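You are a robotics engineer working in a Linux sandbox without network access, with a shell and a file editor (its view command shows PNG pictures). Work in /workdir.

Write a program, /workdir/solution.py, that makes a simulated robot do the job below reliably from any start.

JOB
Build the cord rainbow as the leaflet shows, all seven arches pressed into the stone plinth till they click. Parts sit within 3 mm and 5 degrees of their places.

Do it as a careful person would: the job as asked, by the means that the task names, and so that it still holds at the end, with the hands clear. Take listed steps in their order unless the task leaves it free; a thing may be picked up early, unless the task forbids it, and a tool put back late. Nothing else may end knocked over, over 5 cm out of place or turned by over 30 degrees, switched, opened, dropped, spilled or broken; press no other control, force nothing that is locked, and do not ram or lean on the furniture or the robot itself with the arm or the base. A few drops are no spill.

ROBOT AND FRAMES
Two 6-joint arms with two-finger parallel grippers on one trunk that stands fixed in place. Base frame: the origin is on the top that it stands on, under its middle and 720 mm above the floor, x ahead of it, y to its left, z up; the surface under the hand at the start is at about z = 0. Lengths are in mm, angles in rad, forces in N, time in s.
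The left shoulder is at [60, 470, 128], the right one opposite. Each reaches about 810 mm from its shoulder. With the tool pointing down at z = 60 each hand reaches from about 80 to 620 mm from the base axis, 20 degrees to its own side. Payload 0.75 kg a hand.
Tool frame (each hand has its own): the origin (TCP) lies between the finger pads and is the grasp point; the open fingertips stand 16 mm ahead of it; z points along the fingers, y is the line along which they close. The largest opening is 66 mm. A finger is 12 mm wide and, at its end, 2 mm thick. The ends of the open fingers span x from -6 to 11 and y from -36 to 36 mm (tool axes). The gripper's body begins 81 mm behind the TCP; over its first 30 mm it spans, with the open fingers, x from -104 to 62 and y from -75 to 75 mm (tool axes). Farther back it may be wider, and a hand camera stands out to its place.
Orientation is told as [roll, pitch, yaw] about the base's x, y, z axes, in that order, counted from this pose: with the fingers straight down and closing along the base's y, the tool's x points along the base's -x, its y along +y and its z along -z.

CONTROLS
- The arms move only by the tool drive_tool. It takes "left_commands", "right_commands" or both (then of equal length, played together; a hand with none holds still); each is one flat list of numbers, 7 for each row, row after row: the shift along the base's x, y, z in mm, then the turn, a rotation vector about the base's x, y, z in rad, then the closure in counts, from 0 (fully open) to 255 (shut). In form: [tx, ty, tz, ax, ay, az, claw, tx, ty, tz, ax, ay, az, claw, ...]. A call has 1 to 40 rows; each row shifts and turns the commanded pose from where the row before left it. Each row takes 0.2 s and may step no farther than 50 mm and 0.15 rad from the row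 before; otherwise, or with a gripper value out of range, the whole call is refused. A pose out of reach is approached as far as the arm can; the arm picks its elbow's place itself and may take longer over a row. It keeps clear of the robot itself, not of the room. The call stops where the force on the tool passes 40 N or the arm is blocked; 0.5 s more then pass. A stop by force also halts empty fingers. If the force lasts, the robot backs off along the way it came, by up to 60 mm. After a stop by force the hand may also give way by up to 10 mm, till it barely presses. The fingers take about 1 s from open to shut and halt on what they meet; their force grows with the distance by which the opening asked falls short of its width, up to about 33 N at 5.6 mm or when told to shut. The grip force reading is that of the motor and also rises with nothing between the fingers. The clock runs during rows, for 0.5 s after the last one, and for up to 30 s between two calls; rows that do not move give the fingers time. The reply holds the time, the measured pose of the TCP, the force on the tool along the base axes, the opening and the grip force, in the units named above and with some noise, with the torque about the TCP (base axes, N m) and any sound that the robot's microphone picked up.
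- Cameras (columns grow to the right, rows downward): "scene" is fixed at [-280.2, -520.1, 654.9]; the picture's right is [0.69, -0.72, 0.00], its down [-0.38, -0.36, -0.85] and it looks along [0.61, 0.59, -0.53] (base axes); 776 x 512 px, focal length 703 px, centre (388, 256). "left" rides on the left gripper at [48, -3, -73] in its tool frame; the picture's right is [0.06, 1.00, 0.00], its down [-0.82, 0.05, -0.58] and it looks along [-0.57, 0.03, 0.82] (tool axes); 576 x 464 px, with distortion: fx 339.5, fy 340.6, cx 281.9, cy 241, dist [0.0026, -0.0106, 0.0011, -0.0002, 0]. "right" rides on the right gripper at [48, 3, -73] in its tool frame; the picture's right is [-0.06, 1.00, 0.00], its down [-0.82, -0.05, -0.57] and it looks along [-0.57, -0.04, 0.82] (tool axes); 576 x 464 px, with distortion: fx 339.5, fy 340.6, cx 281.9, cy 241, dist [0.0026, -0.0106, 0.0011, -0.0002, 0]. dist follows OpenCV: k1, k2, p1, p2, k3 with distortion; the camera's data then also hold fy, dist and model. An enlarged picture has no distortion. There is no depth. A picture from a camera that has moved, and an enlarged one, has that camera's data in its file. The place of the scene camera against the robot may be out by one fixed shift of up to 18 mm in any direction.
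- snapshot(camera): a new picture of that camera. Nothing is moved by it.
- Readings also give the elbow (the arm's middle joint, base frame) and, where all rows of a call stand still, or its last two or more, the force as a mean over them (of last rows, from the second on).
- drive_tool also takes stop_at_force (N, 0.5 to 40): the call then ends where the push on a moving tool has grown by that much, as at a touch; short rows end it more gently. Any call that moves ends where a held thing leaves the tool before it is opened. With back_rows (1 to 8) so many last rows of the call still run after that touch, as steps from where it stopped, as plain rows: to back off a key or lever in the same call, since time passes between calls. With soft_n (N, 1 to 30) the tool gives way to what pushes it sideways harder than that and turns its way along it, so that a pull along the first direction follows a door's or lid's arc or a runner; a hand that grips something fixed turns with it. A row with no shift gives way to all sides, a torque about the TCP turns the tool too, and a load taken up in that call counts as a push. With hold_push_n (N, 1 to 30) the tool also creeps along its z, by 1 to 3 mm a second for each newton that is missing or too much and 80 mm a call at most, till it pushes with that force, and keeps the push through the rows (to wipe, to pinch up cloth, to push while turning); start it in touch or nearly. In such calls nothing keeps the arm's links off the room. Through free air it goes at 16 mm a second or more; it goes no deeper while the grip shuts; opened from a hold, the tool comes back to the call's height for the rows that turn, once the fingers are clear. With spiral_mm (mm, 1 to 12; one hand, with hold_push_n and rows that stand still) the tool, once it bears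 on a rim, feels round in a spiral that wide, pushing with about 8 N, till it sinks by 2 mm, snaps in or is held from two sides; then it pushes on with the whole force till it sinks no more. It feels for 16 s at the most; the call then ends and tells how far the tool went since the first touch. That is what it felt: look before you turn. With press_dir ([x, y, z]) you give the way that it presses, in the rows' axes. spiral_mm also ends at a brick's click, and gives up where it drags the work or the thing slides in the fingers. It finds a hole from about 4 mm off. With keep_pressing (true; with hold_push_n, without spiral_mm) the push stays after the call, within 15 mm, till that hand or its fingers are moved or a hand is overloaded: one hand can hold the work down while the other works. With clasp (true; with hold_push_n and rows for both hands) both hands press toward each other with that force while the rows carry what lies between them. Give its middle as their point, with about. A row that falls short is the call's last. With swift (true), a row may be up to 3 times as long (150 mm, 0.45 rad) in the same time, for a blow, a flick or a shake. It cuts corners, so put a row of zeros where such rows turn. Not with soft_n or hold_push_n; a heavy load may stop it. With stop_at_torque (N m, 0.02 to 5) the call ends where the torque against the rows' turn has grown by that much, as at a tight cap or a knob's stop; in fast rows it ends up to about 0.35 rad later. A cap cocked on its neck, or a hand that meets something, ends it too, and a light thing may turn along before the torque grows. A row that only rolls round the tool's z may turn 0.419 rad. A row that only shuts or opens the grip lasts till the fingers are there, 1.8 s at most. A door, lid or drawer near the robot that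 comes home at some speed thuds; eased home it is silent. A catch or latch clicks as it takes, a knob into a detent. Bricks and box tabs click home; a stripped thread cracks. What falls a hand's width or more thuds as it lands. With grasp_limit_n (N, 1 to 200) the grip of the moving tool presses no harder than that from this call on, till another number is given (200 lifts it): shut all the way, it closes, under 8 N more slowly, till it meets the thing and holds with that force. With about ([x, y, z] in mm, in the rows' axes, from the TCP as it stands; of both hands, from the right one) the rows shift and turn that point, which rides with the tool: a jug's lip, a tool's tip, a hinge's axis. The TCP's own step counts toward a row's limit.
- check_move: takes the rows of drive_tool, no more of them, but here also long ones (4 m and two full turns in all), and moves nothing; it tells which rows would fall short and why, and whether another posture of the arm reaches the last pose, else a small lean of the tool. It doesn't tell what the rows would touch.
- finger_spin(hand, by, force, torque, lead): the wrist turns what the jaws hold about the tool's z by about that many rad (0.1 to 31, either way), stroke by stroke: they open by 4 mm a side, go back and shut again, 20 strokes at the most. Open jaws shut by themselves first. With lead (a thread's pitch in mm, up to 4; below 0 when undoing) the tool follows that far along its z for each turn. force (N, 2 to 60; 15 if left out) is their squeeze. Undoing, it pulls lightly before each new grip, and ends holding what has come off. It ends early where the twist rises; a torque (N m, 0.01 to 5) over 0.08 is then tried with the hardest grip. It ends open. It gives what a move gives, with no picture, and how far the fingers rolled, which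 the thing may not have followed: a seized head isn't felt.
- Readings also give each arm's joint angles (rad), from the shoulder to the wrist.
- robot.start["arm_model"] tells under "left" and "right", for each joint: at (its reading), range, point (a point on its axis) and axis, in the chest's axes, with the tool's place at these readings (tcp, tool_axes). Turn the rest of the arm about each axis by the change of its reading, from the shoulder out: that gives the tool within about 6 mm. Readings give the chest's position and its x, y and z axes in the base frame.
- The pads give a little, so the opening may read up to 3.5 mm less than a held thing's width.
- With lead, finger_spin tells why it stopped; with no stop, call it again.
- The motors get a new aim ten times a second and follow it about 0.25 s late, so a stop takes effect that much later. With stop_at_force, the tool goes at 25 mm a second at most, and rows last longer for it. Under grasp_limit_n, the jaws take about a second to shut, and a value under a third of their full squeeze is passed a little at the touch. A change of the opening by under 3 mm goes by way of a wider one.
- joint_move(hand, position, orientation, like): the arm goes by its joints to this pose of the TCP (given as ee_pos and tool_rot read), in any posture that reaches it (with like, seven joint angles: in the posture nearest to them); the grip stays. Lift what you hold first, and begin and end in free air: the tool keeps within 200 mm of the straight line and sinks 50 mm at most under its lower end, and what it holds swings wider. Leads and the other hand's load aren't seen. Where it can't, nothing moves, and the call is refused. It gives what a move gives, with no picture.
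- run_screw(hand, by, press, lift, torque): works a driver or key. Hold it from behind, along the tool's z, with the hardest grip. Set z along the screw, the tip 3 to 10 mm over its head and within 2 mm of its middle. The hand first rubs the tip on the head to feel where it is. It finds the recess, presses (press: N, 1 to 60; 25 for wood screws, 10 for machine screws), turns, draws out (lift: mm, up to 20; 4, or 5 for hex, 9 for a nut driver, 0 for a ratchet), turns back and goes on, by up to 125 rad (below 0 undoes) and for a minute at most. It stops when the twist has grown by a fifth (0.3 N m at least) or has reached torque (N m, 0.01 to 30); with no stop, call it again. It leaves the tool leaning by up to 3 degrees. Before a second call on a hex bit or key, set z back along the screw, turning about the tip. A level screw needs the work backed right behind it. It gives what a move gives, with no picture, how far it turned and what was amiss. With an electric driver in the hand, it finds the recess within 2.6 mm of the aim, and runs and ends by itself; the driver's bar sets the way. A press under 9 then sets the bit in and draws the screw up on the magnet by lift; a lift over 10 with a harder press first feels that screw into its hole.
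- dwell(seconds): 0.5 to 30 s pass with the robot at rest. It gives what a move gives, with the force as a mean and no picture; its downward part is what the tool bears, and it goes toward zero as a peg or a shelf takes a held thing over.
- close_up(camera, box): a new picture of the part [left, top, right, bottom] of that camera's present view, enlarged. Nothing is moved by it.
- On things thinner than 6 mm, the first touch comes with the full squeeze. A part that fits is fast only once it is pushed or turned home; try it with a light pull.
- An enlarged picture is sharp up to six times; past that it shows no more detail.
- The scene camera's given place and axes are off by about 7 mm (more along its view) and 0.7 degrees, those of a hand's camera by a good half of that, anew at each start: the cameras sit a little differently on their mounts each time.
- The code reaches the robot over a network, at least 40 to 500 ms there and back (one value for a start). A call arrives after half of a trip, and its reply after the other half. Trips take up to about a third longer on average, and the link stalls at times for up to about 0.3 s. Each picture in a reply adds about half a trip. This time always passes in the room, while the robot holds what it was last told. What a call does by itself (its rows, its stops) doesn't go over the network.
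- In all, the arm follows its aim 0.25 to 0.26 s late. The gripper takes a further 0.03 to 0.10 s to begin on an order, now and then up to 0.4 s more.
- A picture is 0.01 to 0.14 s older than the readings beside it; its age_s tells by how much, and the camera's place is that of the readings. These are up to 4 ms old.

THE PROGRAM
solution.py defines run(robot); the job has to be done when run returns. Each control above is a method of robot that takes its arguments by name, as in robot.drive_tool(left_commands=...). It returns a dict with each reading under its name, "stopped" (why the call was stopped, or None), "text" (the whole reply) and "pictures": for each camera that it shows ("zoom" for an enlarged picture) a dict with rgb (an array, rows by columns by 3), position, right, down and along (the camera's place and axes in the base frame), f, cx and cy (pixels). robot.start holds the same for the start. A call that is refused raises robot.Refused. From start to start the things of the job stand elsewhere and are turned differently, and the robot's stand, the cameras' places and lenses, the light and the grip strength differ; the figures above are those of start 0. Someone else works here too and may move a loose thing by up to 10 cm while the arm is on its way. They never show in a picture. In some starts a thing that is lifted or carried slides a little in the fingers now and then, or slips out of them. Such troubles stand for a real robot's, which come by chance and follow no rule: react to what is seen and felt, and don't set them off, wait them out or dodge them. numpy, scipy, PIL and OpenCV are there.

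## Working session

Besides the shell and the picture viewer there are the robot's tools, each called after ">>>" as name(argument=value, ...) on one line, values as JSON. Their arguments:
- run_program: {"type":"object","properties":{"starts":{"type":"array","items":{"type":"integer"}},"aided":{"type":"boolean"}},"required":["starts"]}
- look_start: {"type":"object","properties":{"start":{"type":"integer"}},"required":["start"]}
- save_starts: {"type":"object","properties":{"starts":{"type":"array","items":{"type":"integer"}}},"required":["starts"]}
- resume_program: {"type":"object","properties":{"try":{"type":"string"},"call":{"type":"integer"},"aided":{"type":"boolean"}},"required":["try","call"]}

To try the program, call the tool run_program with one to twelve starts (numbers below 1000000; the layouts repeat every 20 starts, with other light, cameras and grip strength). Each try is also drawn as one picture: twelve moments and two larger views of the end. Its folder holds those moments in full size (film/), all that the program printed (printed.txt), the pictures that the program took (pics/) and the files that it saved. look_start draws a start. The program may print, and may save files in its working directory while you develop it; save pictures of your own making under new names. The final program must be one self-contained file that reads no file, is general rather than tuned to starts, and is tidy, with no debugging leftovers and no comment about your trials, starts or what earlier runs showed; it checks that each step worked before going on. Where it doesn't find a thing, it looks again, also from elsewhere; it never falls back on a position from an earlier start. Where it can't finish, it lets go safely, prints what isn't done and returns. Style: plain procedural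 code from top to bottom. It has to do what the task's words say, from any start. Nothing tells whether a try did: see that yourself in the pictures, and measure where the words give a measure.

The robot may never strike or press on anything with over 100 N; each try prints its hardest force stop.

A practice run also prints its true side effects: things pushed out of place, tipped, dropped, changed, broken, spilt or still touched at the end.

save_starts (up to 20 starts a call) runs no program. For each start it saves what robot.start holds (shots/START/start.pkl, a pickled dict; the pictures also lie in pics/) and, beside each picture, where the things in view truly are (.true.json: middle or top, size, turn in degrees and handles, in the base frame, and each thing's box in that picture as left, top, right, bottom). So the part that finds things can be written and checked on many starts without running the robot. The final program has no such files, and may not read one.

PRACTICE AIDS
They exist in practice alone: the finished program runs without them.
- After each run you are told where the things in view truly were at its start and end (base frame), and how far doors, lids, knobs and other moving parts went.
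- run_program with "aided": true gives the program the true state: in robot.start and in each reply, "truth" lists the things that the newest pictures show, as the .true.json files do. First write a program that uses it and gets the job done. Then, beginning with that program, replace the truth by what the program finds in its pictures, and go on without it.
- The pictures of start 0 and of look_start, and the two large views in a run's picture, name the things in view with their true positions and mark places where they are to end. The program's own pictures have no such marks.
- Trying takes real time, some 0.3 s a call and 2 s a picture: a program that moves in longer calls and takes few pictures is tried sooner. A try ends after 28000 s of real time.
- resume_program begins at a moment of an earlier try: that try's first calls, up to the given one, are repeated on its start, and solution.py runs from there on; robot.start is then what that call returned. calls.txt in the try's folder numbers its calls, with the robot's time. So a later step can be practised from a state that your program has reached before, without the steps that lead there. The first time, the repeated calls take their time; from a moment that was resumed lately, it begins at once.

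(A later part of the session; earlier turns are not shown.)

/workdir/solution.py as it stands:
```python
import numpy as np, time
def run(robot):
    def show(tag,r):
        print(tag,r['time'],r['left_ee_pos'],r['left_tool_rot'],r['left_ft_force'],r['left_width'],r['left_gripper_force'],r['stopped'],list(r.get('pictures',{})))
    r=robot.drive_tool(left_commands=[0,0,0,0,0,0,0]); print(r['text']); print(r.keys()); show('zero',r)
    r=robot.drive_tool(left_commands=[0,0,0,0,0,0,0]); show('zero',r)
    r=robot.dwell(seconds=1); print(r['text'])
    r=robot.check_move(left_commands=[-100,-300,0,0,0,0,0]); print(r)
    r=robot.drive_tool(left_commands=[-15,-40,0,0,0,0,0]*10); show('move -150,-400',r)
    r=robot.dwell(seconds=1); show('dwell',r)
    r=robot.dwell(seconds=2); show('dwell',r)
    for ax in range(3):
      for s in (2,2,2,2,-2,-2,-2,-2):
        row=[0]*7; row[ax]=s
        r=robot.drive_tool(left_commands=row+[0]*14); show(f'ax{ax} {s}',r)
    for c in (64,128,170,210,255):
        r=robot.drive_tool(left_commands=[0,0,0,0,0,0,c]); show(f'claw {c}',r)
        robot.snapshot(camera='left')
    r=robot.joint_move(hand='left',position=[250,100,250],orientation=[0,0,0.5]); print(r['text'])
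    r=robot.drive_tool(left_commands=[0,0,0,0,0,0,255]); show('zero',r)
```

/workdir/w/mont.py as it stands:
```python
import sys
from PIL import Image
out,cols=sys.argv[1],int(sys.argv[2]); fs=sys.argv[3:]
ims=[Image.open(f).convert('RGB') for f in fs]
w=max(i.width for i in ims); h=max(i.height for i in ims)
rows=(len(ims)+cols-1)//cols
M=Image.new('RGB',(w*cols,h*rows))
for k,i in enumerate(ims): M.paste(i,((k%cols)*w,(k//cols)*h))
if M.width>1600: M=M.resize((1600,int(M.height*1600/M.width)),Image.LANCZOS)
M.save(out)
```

View /workdir/w/a.png

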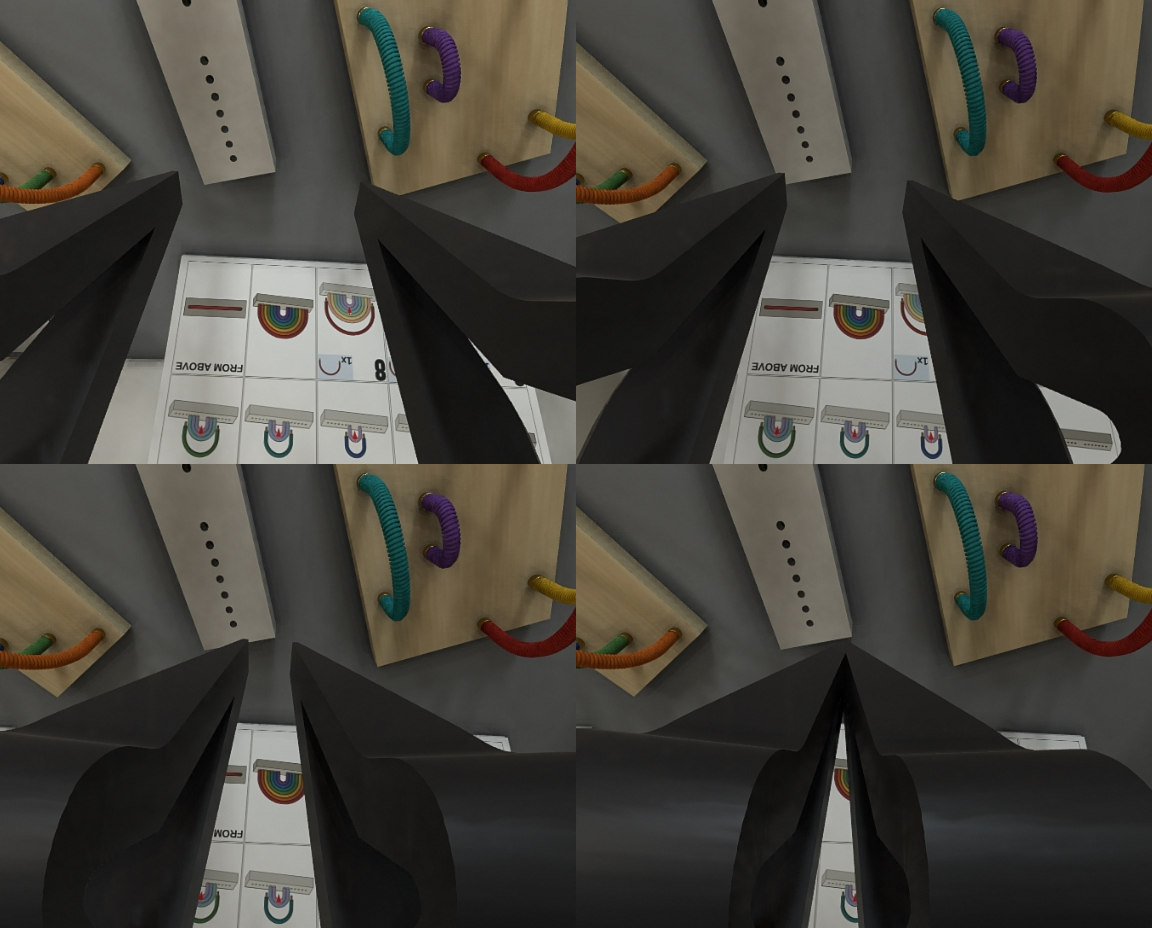

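```bash
cd /workdir; cat > w/kin.py <<'E'
import numpy as np
from scipy.spatial.transform import Rotation as Rot
DOWN=np.diag([-1.,1.,-1.])
J6=[0,1,3,4,5,6]
def pose(R,p):
    T=np.eye(4); T[:3,:3]=R; T[:3,3]=p; return T
def inv(T):
    return pose(T[:3,:3].T,-T[:3,:3].T@T[:3,3])
def rv(v): return Rot.from_rotvec(v).as_matrix()
def lg(R): return Rot.from_matrix(R).as_rotvec()
def read_pose(r,h):
    return pose(Rot.from_euler('xyz',r[h+'_tool_rot']).as_matrix()@DOWN,r[h+'_ee_pos'])
def cam_pose(p):
    R=np.array([p['right'],p['down'],p['along']]).T
    u,_,v=np.linalg.svd(R)
    return pose(u@v,p['position'])
def arm(start,h):
    m=start['arm_model'][h]; c=np.array(start['chest position'])
    ax=np.array(m['axis'])[J6]; ax/=np.linalg.norm(ax,axis=1)[:,None]
    u,_,v=np.linalg.svd(np.array(m['tool_axes']).T)
    return dict(at=np.array(m['at'])[J6],pt=np.array(m['point'])[J6]+c,ax=ax,lim=np.array(m['range'])[J6],T=pose(u@v,np.array(m['tcp'])+c))
def fk(a,q,full=False):
    T=np.eye(4); P=[];A=[]
    for i in range(6):
        P.append(T[:3,:3]@a['pt'][i]+T[:3,3]); A.append(T[:3,:3]@a['ax'][i])
        R=rv(a['ax'][i]*(q[i]-a['at'][i])); T=T@pose(R,a['pt'][i]-R@a['pt'][i])
    T=T@a['T']
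    if not full: return T
    P=np.array(P);A=np.array(A)
    return T,np.vstack([np.cross(A,T[:3,3]-P).T,A.T]),P
def ik(a,T,q):
    q=np.array(q,float)
    for _ in range(60):
        F,J,_=fk(a,q,True)
        e=np.r_[T[:3,3]-F[:3,3],200*lg(T[:3,:3]@F[:3,:3].T)]
        if np.abs(e).max()<0.005: break
        J[3:]*=200
        d=np.linalg.solve(J.T@J+4*np.eye(6),J.T@e)
        q=np.clip(q+d*min(1,0.4/np.abs(d).max()),a['lim'][:,0],a['lim'][:,1])
    return q,np.abs(e).max()
E
cat > w/exp2.py <<'E'
import pickle
def run(robot):
    S=robot.start; rng=np.random.default_rng(1)
    A={h:arm(S,h) for h in ('left','right')}
    cmd={h:read_pose(S,h) for h in A}
    TC={h:inv(read_pose(S,h))@cam_pose(S['pictures'][h]) for h in A}
    home={h:cmd[h].copy() for h in A}
    pl=[t for t in S['truth'] if 'plinth' in t['name']][0]
    c=np.array(pl['centre'])+[0,0,17]
    log=[]
    def go(h,T,extra=0):
        d=T[:3,3]-cmd[h][:3,3]; w=lg(T[:3,:3]@cmd[h][:3,:3].T)
        n=max(1,int(np.ceil(max(np.linalg.norm(d)/40,np.linalg.norm(w)/0.12))))
        r=robot.drive_tool(**{h+'_commands':[*map(float,d/n),*map(float,w/n),0]*n+[0]*7*extra})
        cmd[h]=T.copy(); return r
    def rec(tag,h,r,pic=True):
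        p=robot.snapshot(camera=h)['pictures'][h] if pic else None
        log.append(dict(tag=tag,h=h,cmd=cmd[h].copy(),r={k:v for k,v in r.items() if k not in('truth','text')},pic=p))
        if r['stopped']: print(tag,r['stopped'])
    for h in A:
        q=A[h]['at']; k=0
        while k<16:
            az=rng.uniform(-np.pi,np.pi); el=rng.uniform(0.6,1.5); D=rng.uniform(300,420)
            v=np.array([np.cos(az)*np.cos(el),np.sin(az)*np.cos(el),np.sin(el)])
            yaw=np.radians(pl['yaw']+90)+rng.uniform(-.5,.5)+np.pi*rng.integers(2)
            z=-v; y=np.array([-np.sin(yaw),np.cos(yaw),0]); y-=z*(y@z); y/=np.linalg.norm(y)
            C=pose(np.array([y,np.cross(z,y),z]).T@rv([-0.38,0,0]),c+D*v)
            T=C@inv(TC[h])
            q2,e=ik(A[h],T,A[h]['at'])
            if e>0.1 or T[2,3]<230 or T[2,2]>-0.5 or abs(q2[5])>2.7 or q2[2]<0.45 or q2[4]<0.4 or abs(q2[3])>1.2 or T[0,3]<130 or T[0,3]>400: continue
            if np.linalg.norm(lg(T[:3,:3]@cmd[h][:3,:3].T))>2 or abs(q2[5]-q[5])>2: continue
            r=go(h,T,4); rec('view',h,r); q=q2; k+=1
        for j in range(6):
            for s in [1]*6+[-1]*10+[1]*4:
                q=q.copy(); q[j]+=s*0.008
                r=go(h,fk(A[h],q),2); rec(f'j{j}',h,r,h=='left' and len(log)%2==0)
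        go(h,home[h])
    pickle.dump((S,log),open('exp2.pkl','wb'))
E
cat w/kin.py w/exp2.py > solution.py
```

```text
(no output)
```

>>> run_program(starts=[0], aided=true)

```text
start 0: the program ran to its end; ended at 470 s after 366 calls; force stops 0; side effects: none; picture: runs/005_start0/film.png
truly, at the start (base frame, mm): stone plinth middle [223.0, -3.0, 17.0], turned -168.0 degrees; purple cord arch middle [242.0, 185.0, 43.0], turned 20.0 degrees; blue cord arch middle [327.0, -243.0, 50.0], turned 39.0 degrees; teal cord arch middle [257.0, 143.0, 57.0], turned 20.0 degrees; green cord arch middle [300.0, -209.0, 64.0], turned 39.0 degrees; yellow cord arch middle [212.0, 267.0, 71.0], turned 20.0 degrees; orange cord arch middle [272.0, -175.0, 78.0], turned 39.0 degrees; red cord arch middle [227.0, 226.0, 85.0], turned 20.0 degrees; small fringe tier middle [360.0, -450.0, 18.0], turned -159.0 degrees; arch rack middle [300.0, -209.0, 11.0], turned -51.0 degrees; tree leaflet middle [579.0, -490.0, 133.0], turned -90.0 degrees; large fringe tier middle [390.0, -580.0, 22.0], turned 127.0 degrees; arch rack middle [235.0, 205.0, 11.0], turned -70.0 degrees; rainbow leaflet middle [573.0, 145.0, 133.0], turned -93.0 degrees
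truly, at the end (base frame, mm): stone plinth middle [223.0, -3.0, 17.0], turned -168.0 degrees; purple cord arch middle [242.0, 185.0, 43.0], turned 20.0 degrees; blue cord arch middle [327.0, -243.0, 50.0], turned 39.0 degrees; teal cord arch middle [257.0, 143.0, 57.0], turned 20.0 degrees; green cord arch middle [300.0, -209.0, 64.0], turned 39.0 degrees; yellow cord arch middle [212.0, 267.0, 71.0], turned 20.0 degrees; orange cord arch middle [272.0, -175.0, 78.0], turned 39.0 degrees; red cord arch middle [227.0, 226.0, 85.0], turned 20.0 degrees; small fringe tier middle [360.0, -450.0, 18.0], turned -159.0 degrees; spacer bead middle [270.0, -515.0, 8.0], turned 90.0 degrees; arch rack middle [300.0, -209.0, 11.0], turned -51.0 degrees; spacer bead middle [210.0, -480.0, 8.0], turned 90.0 degrees; tree leaflet middle [579.0, -490.0, 133.0], turned -90.0 degrees; large fringe tier middle [390.0, -580.0, 22.0], turned 127.0 degrees; spacer bead middle [205.0, -560.0, 8.0], turned 90.0 degrees; spacer bead middle [270.0, -600.0, 8.0], turned 90.0 degrees
```

```bash
cd /workdir; d=$(ls -d runs/* | tail -1); ls $d; cat $d/printed.txt | cut -c1-300;  python3 w/mont.py w/a.png 4 $(ls $d/pics/*left.png | sed -n 2,13p)
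```

```text
calls.txt
exp2.pkl
film
film.png
pics
printed.txt
solution.py
```

View /workdir/w/a.png

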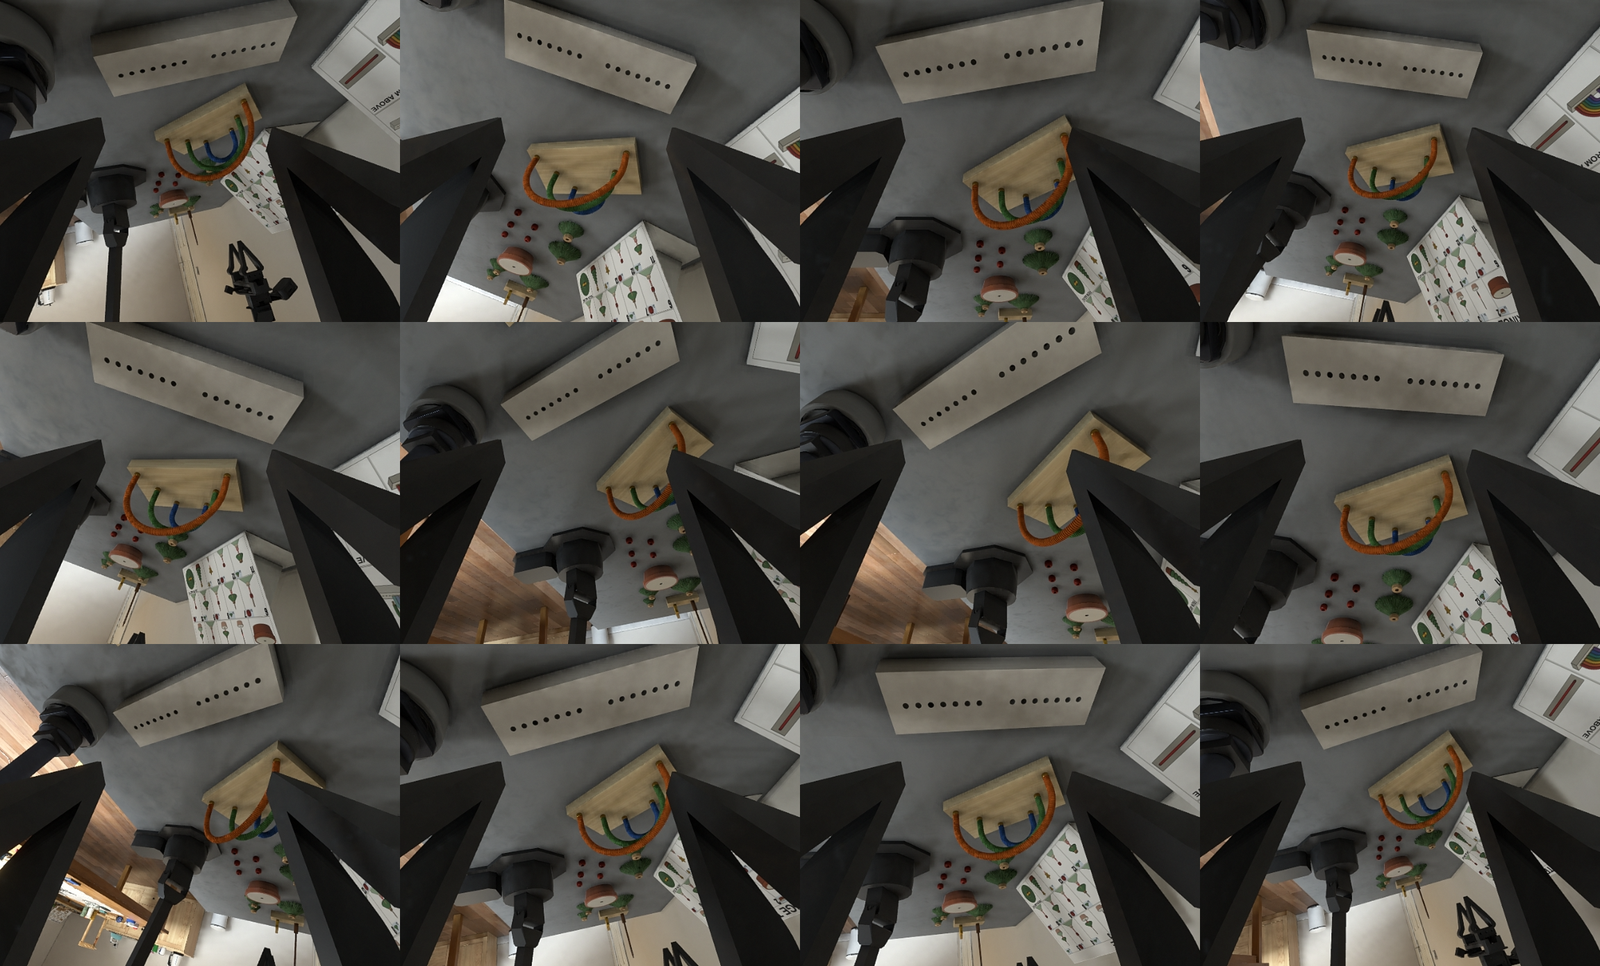

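```bash
cd /workdir/w; cat > an2.py <<'E'
import pickle,numpy as np
from kin import *
np.set_printoptions(precision=1,suppress=True,linewidth=200)
S,log=pickle.load(open('../runs/005_start0/exp2.pkl','rb'))
A={h:arm(S,h) for h in ('left','right')}
for l in log:
    h=l['h']; q=np.array(l['r'][h+'_joint angles'])[J6]
    T=read_pose(l['r'],h); F,J,_=fk(A[h],q,True)
    qc,e=ik(A[h],l['cmd'],q)
    tau=J.T@np.r_[np.array(l['r'][h+'_ft_force'])/1000,l['r'][h+'_wrist_torque']]
    if l['tag']=='view': print(h[0],l['tag'],np.round(q*57.3),'fk err',T[:3,3]-F[:3,3],'cmd-q',(qc-q)*1000,'tau',tau)
for h in A:
  for j in range(6):
    L=[l for l in log if l['h']==h and l['tag']==f'j{j}']
    Q=np.array([np.array(l['r'][h+'_joint angles'])[J6] for l in L]); C=np.array([ik(A[h],l['cmd'],q)[0] for l,q in zip(L,Q)])
    print(h,j,'cmd-q',np.round((C-Q)[:,j]*1000).astype(int), 'others moved',np.round(np.ptp(Q,axis=0)*1000).astype(int))
E
python3 an2.py
```

```text
l view [ 87. -25. 120. -21.  56.  12.] fk err [0.2 0.1 0.3] cmd-q [ -3.9  12.1 -11.    0.7  -1.   -1.3] tau [-1.   0.6  3.4  0.2  2.2  0. ]
l view [ 58.  16.  57.  14. 103.  -3.] fk err [ 0.3  0.2 -0.2] cmd-q [-5.4  3.2 -5.3  5.   4.7 -2.8] tau [ 0.9  1.4  4.3 -0.3  3.1 -0. ]
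l view [ 68.  16.  62.   2.  96. -20.] fk err [-0.1 -0.   0.1] cmd-q [  3.9 -13.8   8.1  -5.8   0.7  -1.4] tau [-0.3 -1.5 -3.2  0.1 -1.8  0. ]
l view [ 61.   8.  61.   9. 104. -10.] fk err [0.3 0.3 0.2] cmd-q [ -2.3 -33.9  -3.7  -1.6   6.8   7.5] tau [ 0.3  2.6  1.4 -0.1 -0.5 -0. ]
l view [ 55.   1.  89.  18.  78. -11.] fk err [ 0.5 -0.1  0.2] cmd-q [ -3.4 -22.6  -4.5   1.   10.4  -3.1] tau [-0.4  0.8 -1.6  0.1 -1.8  0. ]
l view [ 66.   9.  62.   3. 100. -40.] fk err [-0.1 -0.1 -0.2] cmd-q [  9.3   4.6 -12.5 -14.3   9.8  -0.3] tau [-0.3  1.9  5.2 -0.2  3.3 -0. ]
l view [ 63.  24.  49.   8. 105. -45.] fk err [ 0.  -0.3 -0. ] cmd-q [ -0.4   7.1 -21.6  -7.   14.    0.1] tau [ 0.8  2.7  5.8 -0.1  4.1  0. ]
l view [ 71.  29.  39.  -0. 112.  -4.] fk err [-0.2 -0.   0.6] cmd-q [  2.6  14.1 -32.4  -1.9  23.9   8.5] tau [-0.4  3.   5.7 -0.1  4.4 -0.1]
l view [ 42.  30.  39.  28. 117. -52.] fk err [-0.5 -0.3  0.8] cmd-q [  4.9   2.2 -18.1 -11.8   8.5  -4.5] tau [ 1.6  2.   4.8 -0.5  4.3  0. ]
l view [ 77.  -3.  91.  -8.  76. -12.] fk err [-0.1  0.2  0.3] cmd-q [  5.2 -33.9   6.3  -8.7   7.6  10.7] tau [-0.3 -0.2 -4.1 -0.3 -2.6 -0. ]
l view [78.  1. 86. -8. 79.  1.] fk err [-0.3 -0.2  0.1] cmd-q [  2.7   9.7 -18.1  -3.9  16.5   4.7] tau [-0.8  1.6  5.3  0.   2.9 -0. ]
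l view [ 84. -17. 101. -14.  74.  -5.] fk err [0.4 0.1 0.5] cmd-q [  1.8 -24.1   7.4  -7.8   0.5   4.4] tau [ 0.6 -0.2 -4.3 -0.1 -2.6  0.1]
l view [ 39.  26.  51.  34. 111. -17.] fk err [ 0.5  0.2 -0.3] cmd-q [ -1.3   9.9 -16.   -0.4  13.    4.9] tau [ 2.8  1.4  4.5 -0.4  3.5  0. ]
l view [ 37. -11. 109.  35.  72. -66.] fk err [ 0.  -0.1 -0.1] cmd-q [ -1.4 -23.3   2.4  -6.   -1.5   4.1] tau [-1.2  0.4 -3.6  0.5 -2.3  0. ]
l view [ 30.  -4.  94.  36.  90. -48.] fk err [ 0.1 -0.2 -0.1] cmd-q [  0.8   9.6 -14.   -7.5   5.6   3.7] tau [ 1.7  0.5  3.6 -0.7  2.  -0. ]
l view [ 82. -27. 111. -10.  68.  11.] fk err [-0.1  0.2  0.2] cmd-q [ -5.1 -11.7  -1.6   2.7   8.6  -2.6] tau [-0.5  0.  -1.9 -0.4 -1.5 -0. ]
r view [ 23.  -5. 103.  41.  86. -82.] fk err [-0.   0.1  0.1] cmd-q [ 14.    4.9 -15.3  -5.3  -7.1   4.2] tau [ 0.8  0.2  3.2 -1.1  1.6 -0. ]
r view [ 48.  16.  61.  21. 102. -48.] fk err [-0.3 -0.2  0.3] cmd-q [ 12.8  -4.5   3.2 -13.3  -6.6   4.8] tau [ 0.8  1.5  4.5 -0.4  2.9 -0.1]
r view [ 69.   7.  69.  -0.  95. -38.] fk err [-0.3 -0.  -0.2] cmd-q [ 14.6 -29.1   6.9 -18.9  -5.7   8.9] tau [-0.3 -0.7 -4.4 -0.1 -3.  -0. ]
r view [ 46. -28. 110.  19.  73. -74.] fk err [ 0.  -0.2  0.2] cmd-q [ 16.8 -17.6  10.5 -16.4 -23.9  20.3] tau [-0.1 -0.2 -3.4  0.5 -1.9 -0. ]
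r view [ 61.   0.  73.   7.  95. -31.] fk err [-0.4  0.1 -0.1] cmd-q [  4.8  11.1 -23.   -7.9  10.1   6.1] tau [ 0.2  1.3  4.3 -0.3  2.5 -0. ]
r view [ 76.  28.  40.  -9. 112. -59.] fk err [ 0.1 -0.2  0.1] cmd-q [  5.    5.3 -21.3 -15.2   7.   -5.2] tau [-1.   2.5  5.2  0.   4.1 -0. ]
r view [ 46.  15.  53.  19. 109. -65.] fk err [0.5 0.2 0.3] cmd-q [  4.5 -40.4  12.5 -10.6 -12.9  -4.2] tau [-1.   0.2 -2.8 -0.1 -3.   0.1]
r view [ 52.   8.  76.  17.  90. -67.] fk err [0.1 0.  0.5] cmd-q [  6.9 -30.4  -1.5 -10.9  -6.3   6. ] tau [-1.7 -0.3 -4.3 -0.1 -3.1 -0. ]
r view [ 29.  29.  50.  38. 114. -68.] fk err [ 0.   0.3 -0. ] cmd-q [  5.4   6.2 -25.7  -4.    3.7   1.8] tau [ 2.5  0.8  3.9 -0.6  3.3  0. ]
r view [ 58.   6.  75.  10.  90. -63.] fk err [-0.3 -0.   0. ] cmd-q [ 14.  -30.7   7.6 -15.8 -15.3  13. ] tau [-0.9 -0.8 -4.6  0.1 -3.  -0. ]
r view [ 42.   2.  82.  25.  91. -51.] fk err [-0.2  0.1 -0.3] cmd-q [  2.9 -26.    0.4  -4.7  -0.4   5.6] tau [-0.5  0.1 -3.5  0.5 -3.  -0. ]
r view [ 58.  16.  54.  10. 105. -55.] fk err [0.5 0.  0.3] cmd-q [  9.2   4.  -12.9 -15.6   1.3   1.8] tau [ 0.3  1.6  4.7 -0.2  3.2  0. ]
r view [ 46.  -3.  85.  20.  87. -67.] fk err [-0.  -0.3  0. ] cmd-q [  2.4 -25.   -1.9  -8.1  -4.    0.1] tau [-0.2 -0.4 -4.   0.6 -2.5  0. ]
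r view [ 79.  33.  31. -13. 118. -45.] fk err [ 0.2  0.2 -0.1] cmd-q [  5.4   3.3 -13.6 -14.4   6.4   0.5] tau [-1.5  2.8  4.8 -0.1  4.1 -0. ]
r view [ 77.  32.  42.  -9. 109. -52.] fk err [-0.2 -0.1 -0.1] cmd-q [  0.8 -36.4   1.4 -11.3  -3.   -2. ] tau [ 1.1 -1.7 -5.5 -0.1 -4.8  0.1]
r view [ 53.  17.  59.  16. 102. -54.] fk err [ 0.6 -0.1 -0.2] cmd-q [  4.2 -35.    7.4  -6.4  -9.3   1.6] tau [-0.7 -0.7 -4.4  0.2 -3.7  0. ]
left 0 cmd-q [ -6  -7  -2  -1  -5   3  -2  -8  -6  -8 -11  -9  -8   2  -5  -2   0   0  -1   0] others moved [75  7  2 14  5 17]
left 1 cmd-q [  3  11  12  12  13  14   6  -2 -10 -18 -16 -20 -20 -17 -17 -18 -10  -2   6   7] others moved [ 5 48  2  7  5  7]
left 2 cmd-q [  4   5  -1  -3   3   1  -7 -10  -8 -10 -13  -6  -8  -8 -10  -6   2   6   4   3] others moved [ 4  3 73  4  9  2]
left 3 cmd-q [10 14  8  9 15 13  1  0  1  0  4  3  2  1 -2  1  9  6  7  7] others moved [ 7  2  7 72  2  6]
left 4 cmd-q [ 6 12  8  6 10  4  0 -3  6  0 -3 -2 -3 -4 -3 -1  6  3 11  9] others moved [ 1  2  2  3 75  7]
left 5 cmd-q [  8   8   7  10   2   3  -5  -3  -9 -10 -11  -8  -6  -5  -6  -4   4   5  -1   7] others moved [ 3  0  2  7  9 73]
right 0 cmd-q [12 10  9 12  9 10  4  3  6  5  4  6  5  6  5  7 12  9  8 11] others moved [77 16 16  0 10  4]
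right 1 cmd-q [-11  -3   5   4   8   8   0  -8 -16 -23 -29 -30 -29 -30 -31 -32 -24 -15  -7   0] others moved [ 3 41  4  4  9  5]
right 2 cmd-q [ -3  -2  -6  -5  -6 -10 -15 -21 -24 -19 -12 -13 -12 -13 -11 -10  -5  -4   0  -9] others moved [ 2  4 80  4  5  3]
right 3 cmd-q [ -5  -7  -8  -8 -11  -3 -13 -17  -9 -16 -18 -14 -17 -13 -19 -13  -7  -9 -10 -13] others moved [ 4  2  7 72  8  5]
right 4 cmd-q [ 6  5  3 -2  3  7 -1 -7 -3 -4 -8 -7 -5 -8 -7 -8  2  1  9  3] others moved [ 2  1  4  4 67  5]
right 5 cmd-q [10  8  9  7  8  7 -1  1 -1 -1  0  1 -2 -3  3 -5  3  7  8  9] others moved [ 2  0  6  4  5 68]
```

```bash
cd /workdir/w; cat > vis0.py <<'E'
import cv2,numpy as np
from scipy.ndimage import map_coordinates,gaussian_filter1d
from scipy.optimize import least_squares
from kin import *
HX=np.r_[-(21+14*np.arange(7))[::-1],21+14*np.arange(7)].astype(float)
def project(pic,T,P):
    c=(P-T[:3,3])@T[:3,:3]; z=np.maximum(c[...,2],1)
    x,y=c[...,0]/z,c[...,1]/z
    if 'dist' in pic:
        k1,k2,p1,p2,k3=pic['dist']; r=np.minimum(x*x+y*y,2); g=1+r*(k1+r*(k2+r*k3))
        x,y=x*g+2*p1*x*y+p2*(r+2*x*x),y*g+p1*(r+2*y*y)+2*p2*x*y
    return np.stack([pic['f']*x+pic['cx']-.5,pic.get('fy',pic['f'])*y+pic['cy']-.5],-1)
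def rays(pic,T,uv):
    K=np.array([[pic['f'],0,pic['cx']-.5],[0,pic.get('fy',pic['f']),pic['cy']-.5],[0,0,1]])
    xy=cv2.undistortPoints(np.array(uv,float).reshape(-1,1,2),K,np.array(pic.get('dist',np.zeros(5)),float))[:,0]
    return np.c_[xy,np.ones(len(xy))]@T[:3,:3].T
def on_plane(pic,T,uv,z):
    d=rays(pic,T,uv); return T[:3,3]+d*((z-T[2,3])/d[:,2])[:,None]
def blobs(pic,size):
    g=cv2.GaussianBlur(pic['rgb'].astype(np.float32).mean(2),(0,0),0.7)
    k=int(size*1.8)|1
    bg=cv2.morphologyEx(g,cv2.MORPH_CLOSE,cv2.getStructuringElement(cv2.MORPH_ELLIPSE,(k,k)))
    d=1-g/(bg+1)
    n,lab,st,cen=cv2.connectedComponentsWithStats(((d>0.25)&(bg>40)).astype(np.uint8))
    ok=(st[:,4]>0.1*size**2)&(st[:,4]<2*size**2)&(st[:,4]>0.45*st[:,2]*st[:,3])&(st[:,2:4].max(1)<2*size)
    return cen[ok]
def holes(pic,T,size):
    uv=blobs(pic,size); P=on_plane(pic,T,uv,34)[:,:2]
    best=(0,)
    D=np.linalg.norm(P[:,None]-P[None],axis=2)
    for i,j in zip(*np.nonzero(np.triu((D>32)&(D<54)))):
        a=(P[j]-P[i])/42; idx={6:i,7:j}
        for side,ks in ((-1,range(5,-1,-1)),(1,range(8,14))):
            last=P[i] if side<0 else P[j]; st=side*a*14
            for k in ks:
                d=np.linalg.norm(P-last-st,axis=1); m=d.argmin()
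                if d[m]>3: break
                idx[k]=m; st=0.6*st+0.4*(P[m]-last); last=P[m]
        if len(idx)>best[0]: best=(len(idx),idx)
    if best[0]<10: return None
    k=np.array(sorted(best[1])); return k,uv[[best[1][x] for x in k]]
def nudge(T,x): return pose(rv(x[3:6]/200)@T[:3,:3],T[:3,3]+x[:3])
def plinth_edges(c,hx=HX,rad=3.5,L=125,W=36):
    P=[];D=[];kind=[]
    t=np.linspace(-.94,.94,30); s=np.linspace(-.85,.85,10)
    for sg in (-1,1):
        P+=[np.c_[t*L,0*t+sg*W,0*t],np.c_[0*s+sg*L,s*W,0*s]]; D+=[np.tile([-sg,0,0],(30,1)),np.tile([0,sg,0],(10,1))]; kind+=[0]*40
    a=np.arange(10)*np.pi/5
    for x in hx:
        P.append(np.c_[x+rad*np.cos(a),rad*np.sin(a),0*a]); D.append(np.c_[-np.sin(a),np.cos(a),0*a]); kind+=[1]*10
    return np.vstack(P),np.vstack(D).astype(float),np.array(kind)
def search(pic,T,P,D,reach):
    uv=project(pic,T,P); t=project(pic,T,P+D*.1)-uv; t/=np.linalg.norm(t,axis=1)[:,None]; n=np.c_[t[:,1],-t[:,0]]
    s=np.arange(-reach-1,reach+1.01,.25)
    q=uv[:,None]+n[:,None]*s[None,:,None]
    g=pic['rgb'].astype(np.float32).mean(2)
    pr=sum(map_coordinates(g,[(q+t[:,None]*o)[...,1],(q+t[:,None]*o)[...,0]],order=1,cval=np.nan) for o in (-.7,0,.7))/3
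    gr=np.abs(gaussian_filter1d(pr,2.5,axis=1,order=1))*4
    ok=~np.isnan(gr).any(1); gr=np.nan_to_num(gr)
    k=gr[:,4:-4].argmax(1)+4; i=np.arange(len(k))
    a,b,c=gr[i,k-1],gr[i,k],gr[i,k+1]
    ok&=(b>=a)&(b>=c)&(b>2.5)
    off=s[k]+.25*np.clip(.5*(a-c)/np.minimum(a-2*b+c,-1e-6),-1,1)
    return uv+n*off[:,None],n,ok
def fit_plinth(pic,T,Tp,size=9):
    h=holes(pic,T,size)
    if h is None: return None
    k,uv=h; X=HX[k]
    C=inv(Tp)@T
    e=project(pic,C,np.array([[100.,0,0],[-100,0,0]]))
    if (e[0]-e[1])@(uv[-1]-uv[0])<0: X=-X
    H=np.c_[X,0*X,0*X]
    x=least_squares(lambda x:np.r_[(project(pic,nudge(C,x),H)-uv).ravel(),x*.02],np.zeros(6)).x; C=nudge(C,x)
    P,D,kind=plinth_edges(None)
    for reach in (7,4,2,2):
        m,n,ok=search(pic,C,P,D,reach)
        if reach>2: ok&=kind==0
        f=lambda x:np.r_[((project(pic,nudge(C,x),P[ok])-m[ok])*n[ok]).sum(1),(project(pic,nudge(C,x),H)-uv).ravel()*(2 if reach>2 else .01)]
        r=least_squares(f,np.zeros(6),loss='cauchy',f_scale=reach/5); C=nudge(C,r.x)
    return C,(P[ok],m[ok],n[ok],kind[ok]),np.median(np.abs(r.fun[:ok.sum()]))
E
cat > an3.py <<'E'
import pickle
from vis0 import *
np.set_printoptions(precision=1,suppress=True,linewidth=200)
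S,log=pickle.load(open('../runs/005_start0/exp2.pkl','rb'))
Tp=pose(rv([0,0,np.radians(-168)]),[223,-3,34])
out=[]
for l in log:
    if l['pic'] is None: continue
    T=cam_pose(l['pic']); r=fit_plinth(l['pic'],T,Tp)
    if r is None: print('none'); continue
    C=Tp@r[0]; h=l['h']; W=read_pose(l['r'],h); Wt=C@inv(T)@W
    l['C']=C; l['obs']=r[1]; out.append(l)
    if l['tag']=='view': print(h[0],len(r[1][0]),round(r[2],2),'tcp err',Wt[:3,3]-W[:3,3],'rot base',np.degrees(lg(C[:3,:3]@T[:3,:3].T)),'tool',np.degrees(lg(W[:3,:3].T@Wt[:3,:3])))
for l in out: l['pic']={k:v for k,v in l['pic'].items() if k!='rgb'}
pickle.dump((S,out),open('an3.pkl','wb'))
E
python3 an3.py
```

```text
l 220 0.26 tcp err [-1.7 -7.8  5.7] rot base [-0.9 -1.8 -3.4] tool [ 0.2 -2.1  3.4]
l 219 0.26 tcp err [  3.7 -12.6   0.8] rot base [-0.2 -1.7 -2.1] tool [-1.2 -0.4  2.4]
l 219 0.29 tcp err [  3.1 -14.5   1.8] rot base [ 0.1 -1.4 -2.7] tool [-1.1  0.   2.8]
l 220 0.27 tcp err [  3.8 -11.7   2.5] rot base [-0.6 -1.9 -2.2] tool [-1.2 -0.8  2.6]
l 219 0.27 tcp err [ 2.3 -7.3  1.1] rot base [-0.6 -2.8 -1.8] tool [-1.6 -1.1  2.7]
l 212 0.28 tcp err [  2.8 -16.7   4.5] rot base [ 0.  -1.7 -2.5] tool [-1.2  0.3  2.7]
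l 205 0.31 tcp err [  2.6 -19.3   1.3] rot base [ 0.7 -1.4 -2.3] tool [-0.8  1.3  2.3]
l 216 0.3 tcp err [  3.2 -19.9   0.9] rot base [ 1.3 -0.8 -2.7] tool [-1.1  1.   2.7]
l 219 0.29 tcp err [  2.5 -12.8  -1.9] rot base [-1.1 -2.  -1.2] tool [-1.7 -0.   2. ]
l 220 0.29 tcp err [  1.1 -11.    5. ] rot base [-0.5 -1.7 -3.1] tool [-0.8 -1.1  3.3]
l 219 0.27 tcp err [  0.9 -10.8   4.4] rot base [-0.3 -1.6 -3.1] tool [-0.7 -1.1  3.3]
l 220 0.24 tcp err [ 1.  -9.8  6. ] rot base [-0.8 -1.6 -3.3] tool [-0.5 -1.7  3.3]
l 220 0.25 tcp err [ 1.5 -9.6 -2.9] rot base [-0.8 -2.4 -0.9] tool [-1.8 -0.9  1.9]
l 220 0.25 tcp err [ 5.7 -5.4 -3.5] rot base [-0.7 -3.2 -1.3] tool [-1.9 -0.2  3. ]
l 220 0.23 tcp err [ 3.5 -5.3 -3.3] rot base [-0.5 -3.3 -0.9] tool [-2.3 -0.5  2.6]
l 220 0.24 tcp err [-3.5 -8.9  3.4] rot base [-1.  -2.8 -2.3] tool [-0.9 -2.1  3. ]
r 214 0.21 tcp err [ 0.7  1.1 -3.5] rot base [-1.  -2.1  1.3] tool [ 0.7  1.6 -1.9]
r 220 0.31 tcp err [-1.4  5.   1.3] rot base [-0.6 -1.9  1.4] tool [ 1.3  1.3 -1.6]
r 220 0.3 tcp err [-1.3  9.4  3.8] rot base [-1.4 -1.5  1.9] tool [ 0.8  1.6 -2.2]
r 220 0.21 tcp err [0.8 1.6 0.1] rot base [-0.8 -2.4  1.2] tool [ 0.9  1.2 -2.3]
r 220 0.27 tcp err [-1.6  6.6  2.7] rot base [-0.8 -1.7  1.6] tool [ 1.2  0.9 -2. ]
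r 211 0.39 tcp err [-8.  20.4  1.3] rot base [-3.9 -2.7  1.8] tool [-0.3  4.5 -2.2]
r 220 0.28 tcp err [-0.2  5.3  0.5] rot base [-0.5 -1.8  1.3] tool [ 0.9  1.4 -1.6]
r 220 0.29 tcp err [0.7 4.2 0.2] rot base [-0.7 -1.8  1.7] tool [ 0.7  1.5 -2. ]
r 220 0.23 tcp err [ 0.3  4.1 -3.7] rot base [ 0.  -1.6  1.2] tool [ 0.8  1.1 -1.5]
r 220 0.31 tcp err [-1.4  5.6  2.2] rot base [-1.  -2.1  1.6] tool [ 0.9  1.8 -2. ]
r 220 0.24 tcp err [ 0.6  2.9 -0.5] rot base [-0.5 -1.8  1.5] tool [ 1.1  1.  -1.9]
r 220 0.3 tcp err [-1.8  8.6  3.2] rot base [-1.2 -1.9  1.6] tool [ 0.9  2.  -1.7]
r 220 0.28 tcp err [-0.8  2.5 -0.1] rot base [-0.5 -2.2  1.3] tool [ 1.2  1.3 -2. ]
r 218 0.35 tcp err [-7.7 18.  -0.6] rot base [-3.2 -2.3  1.8] tool [ 0.8  3.7 -2.2]
r 207 0.43 tcp err [-6.5 14.8  0.3] rot base [-3.2 -2.4  1.9] tool [ 0.4  3.9 -2.1]
r 220 0.32 tcp err [-2.4  5.9  2.3] rot base [-0.8 -2.1  1.4] tool [ 1.3  1.7 -1.6]
```

```bash
cd /workdir/w; cat > an4.py <<'E'
import pickle
from vis0 import *
np.set_printoptions(precision=2,suppress=True,linewidth=200)
S,log=pickle.load(open('an3.pkl','rb'))
Tp=pose(rv([0,0,np.radians(-168)]),[223,-3,34])
V=[l for l in log if l['tag']=='view']
P0,_,kind=plinth_edges(None)
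def ids(l): return np.array([np.argmin(np.abs(P0-p).sum(1)) for p in l['obs'][0]])
for l in log: l['ids']=ids(l)
def geom(g): return plinth_edges(None,np.r_[-(g[0]+g[1]*np.arange(7))[::-1],g[0]+g[1]*np.arange(7)],g[2],125,g[3])[0]
def f(x):
    P=geom(x[:4]); r=[]
    for i,l in enumerate(V):
        C=nudge(inv(Tp)@l['C'],x[4+6*i:10+6*i]); _,m,n,_=l['obs']
        r.append(((project(l['pic'],C,P[l['ids']])-m)*n).sum(1))
    return np.concatenate(r)
r=least_squares(f,np.r_[21,14,3.5,36,np.zeros(6*len(V))],loss='soft_l1',f_scale=.2,max_nfev=25)
print(r.x[:4],np.median(abs(r.fun)))
P=geom(r.x[:4])
for l in log:
    C=inv(Tp)@l['C']; _,m,n,_=l['obs']
    x=least_squares(lambda x:((project(l['pic'],nudge(C,x),P[l['ids']])-m)*n).sum(1),np.zeros(6),loss='cauchy',f_scale=.3).x
    l['C']=Tp@nudge(C,x)
    if l['tag']=='view':
        T=cam_pose(l['pic']);C=l['C']; h=l['h']; W=read_pose(l['r'],h); Wt=C@inv(T)@W
        print(h[0],'tcp err',Wt[:3,3]-W[:3,3],'rot base',np.degrees(lg(C[:3,:3]@T[:3,:3].T)),'tool',np.degrees(lg(W[:3,:3].T@Wt[:3,:3])))
pickle.dump((S,log),open('an4.pkl','wb'))
E
time python3 an4.py
```

```text
[20.   13.99  3.1  36.06] 0.07656926096290567
l tcp err [-1.28 -7.78  2.06] rot base [-1.44 -1.98 -3.35] tool [ 0.05 -2.62  3.22]
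l tcp err [ 0.92 -5.75 -4.42] rot base [-2.01 -2.24 -2.01] tool [-0.95 -2.24  2.69]
l tcp err [ 0.82 -6.98 -2.77] rot base [-2.05 -1.97 -2.64] tool [-1.62 -2.1   2.83]
l tcp err [ 1.41 -5.92 -3.24] rot base [-1.99 -2.32 -2.14] tool [-1.27 -2.27  2.68]
l tcp err [ 1.54 -5.1  -3.7 ] rot base [-1.68 -2.96 -1.84] tool [-1.31 -2.13  2.95]
l tcp err [ 0.82 -8.46 -1.84] rot base [-1.93 -2.12 -2.5 ] tool [-2.19 -1.43  2.76]
l tcp err [-0.08 -8.1  -3.54] rot base [-2.29 -1.92 -2.33] tool [-2.3  -1.31  2.71]
l tcp err [ 0.69 -5.87 -3.27] rot base [-2.16 -1.55 -2.66] tool [-0.93 -2.5   2.66]
l tcp err [-0.67 -8.53 -5.41] rot base [-2.35 -2.44 -1.15] tool [-2.37 -1.02  2.47]
l tcp err [ 0.47 -7.75 -0.28] rot base [-1.72 -2.03 -3.05] tool [-1.23 -2.32  3.07]
l tcp err [ 0.87 -6.79 -0.52] rot base [-1.71 -1.9  -3.08] tool [-0.71 -2.51  3.04]
l tcp err [-0.02 -8.37  0.8 ] rot base [-1.62 -2.04 -3.11] tool [-0.95 -2.48  3.06]
l tcp err [-0.9  -6.2  -7.18] rot base [-2.02 -2.73 -0.9 ] tool [-1.54 -1.95  2.49]
l tcp err [ 2.31 -5.41 -4.04] rot base [-0.83 -3.67 -0.89] tool [-2.53 -0.24  2.9 ]
l tcp err [ 1.76 -5.13 -6.38] rot base [-0.99 -3.5  -0.77] tool [-2.35 -0.97  2.71]
l tcp err [ 0.58 -7.2   0.99] rot base [-1.58 -2.35 -2.8 ] tool [-0.18 -2.49  3.1 ]
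r tcp err [-1.29  0.68 -4.22] rot base [-0.82 -2.29  1.02] tool [ 1.06  1.5  -1.89]
r tcp err [-1.27  2.62 -2.4 ] rot base [ 0.22 -1.73  1.38] tool [ 1.27  0.44 -1.77]
r tcp err [-0.81  2.87 -1.41] rot base [ 0.25 -1.4   1.84] tool [ 1.17 -0.03 -2.01]
r tcp err [ 0.88  1.21 -1.5 ] rot base [-0.53 -2.32  1.21] tool [ 0.99  1.01 -2.26]
r tcp err [-0.29  2.95 -1.54] rot base [ 0.11 -1.49  1.64] tool [ 1.07 -0.03 -1.95]
r tcp err [-2.23  5.08 -1.31] rot base [-0.28 -1.48  1.83] tool [ 1.14  1.03 -1.81]
r tcp err [-0.08  2.92 -2.96] rot base [ 0.15 -1.68  1.34] tool [ 1.08  0.76 -1.71]
r tcp err [-0.75  2.06 -2.6 ] rot base [ 0.08 -1.98  1.54] tool [ 1.2   0.92 -2.  ]
r tcp err [-1.82  2.65 -3.07] rot base [ 0.13 -1.93  0.85] tool [ 1.23  0.98 -1.42]
r tcp err [-1.02  2.33 -2.05] rot base [ 0.08 -1.94  1.62] tool [ 1.27  0.81 -2.03]
r tcp err [ 0.08  1.86 -2.74] rot base [-0.07 -1.83  1.44] tool [ 1.13  0.56 -1.95]
r tcp err [-0.56  3.03 -1.84] rot base [ 0.15 -1.55  1.57] tool [ 1.15  0.58 -1.8 ]
r tcp err [-0.61  1.54 -2.42] rot base [-0.14 -2.15  1.35] tool [ 1.23  0.94 -2.01]
r tcp err [-2.01  3.97 -1.53] rot base [-0.   -1.13  1.79] tool [ 1.26  0.32 -1.68]
r tcp err [-1.78  3.49 -1.4 ] rot base [ 0.02 -1.24  1.95] tool [ 1.3   0.61 -1.81]
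r tcp err [-0.94  2.43 -2.48] rot base [ 0.32 -1.64  1.5 ] tool [ 1.26  0.47 -1.8 ]
real	0m36.637s
user	0m40.722s
sys	0m0.343s
```

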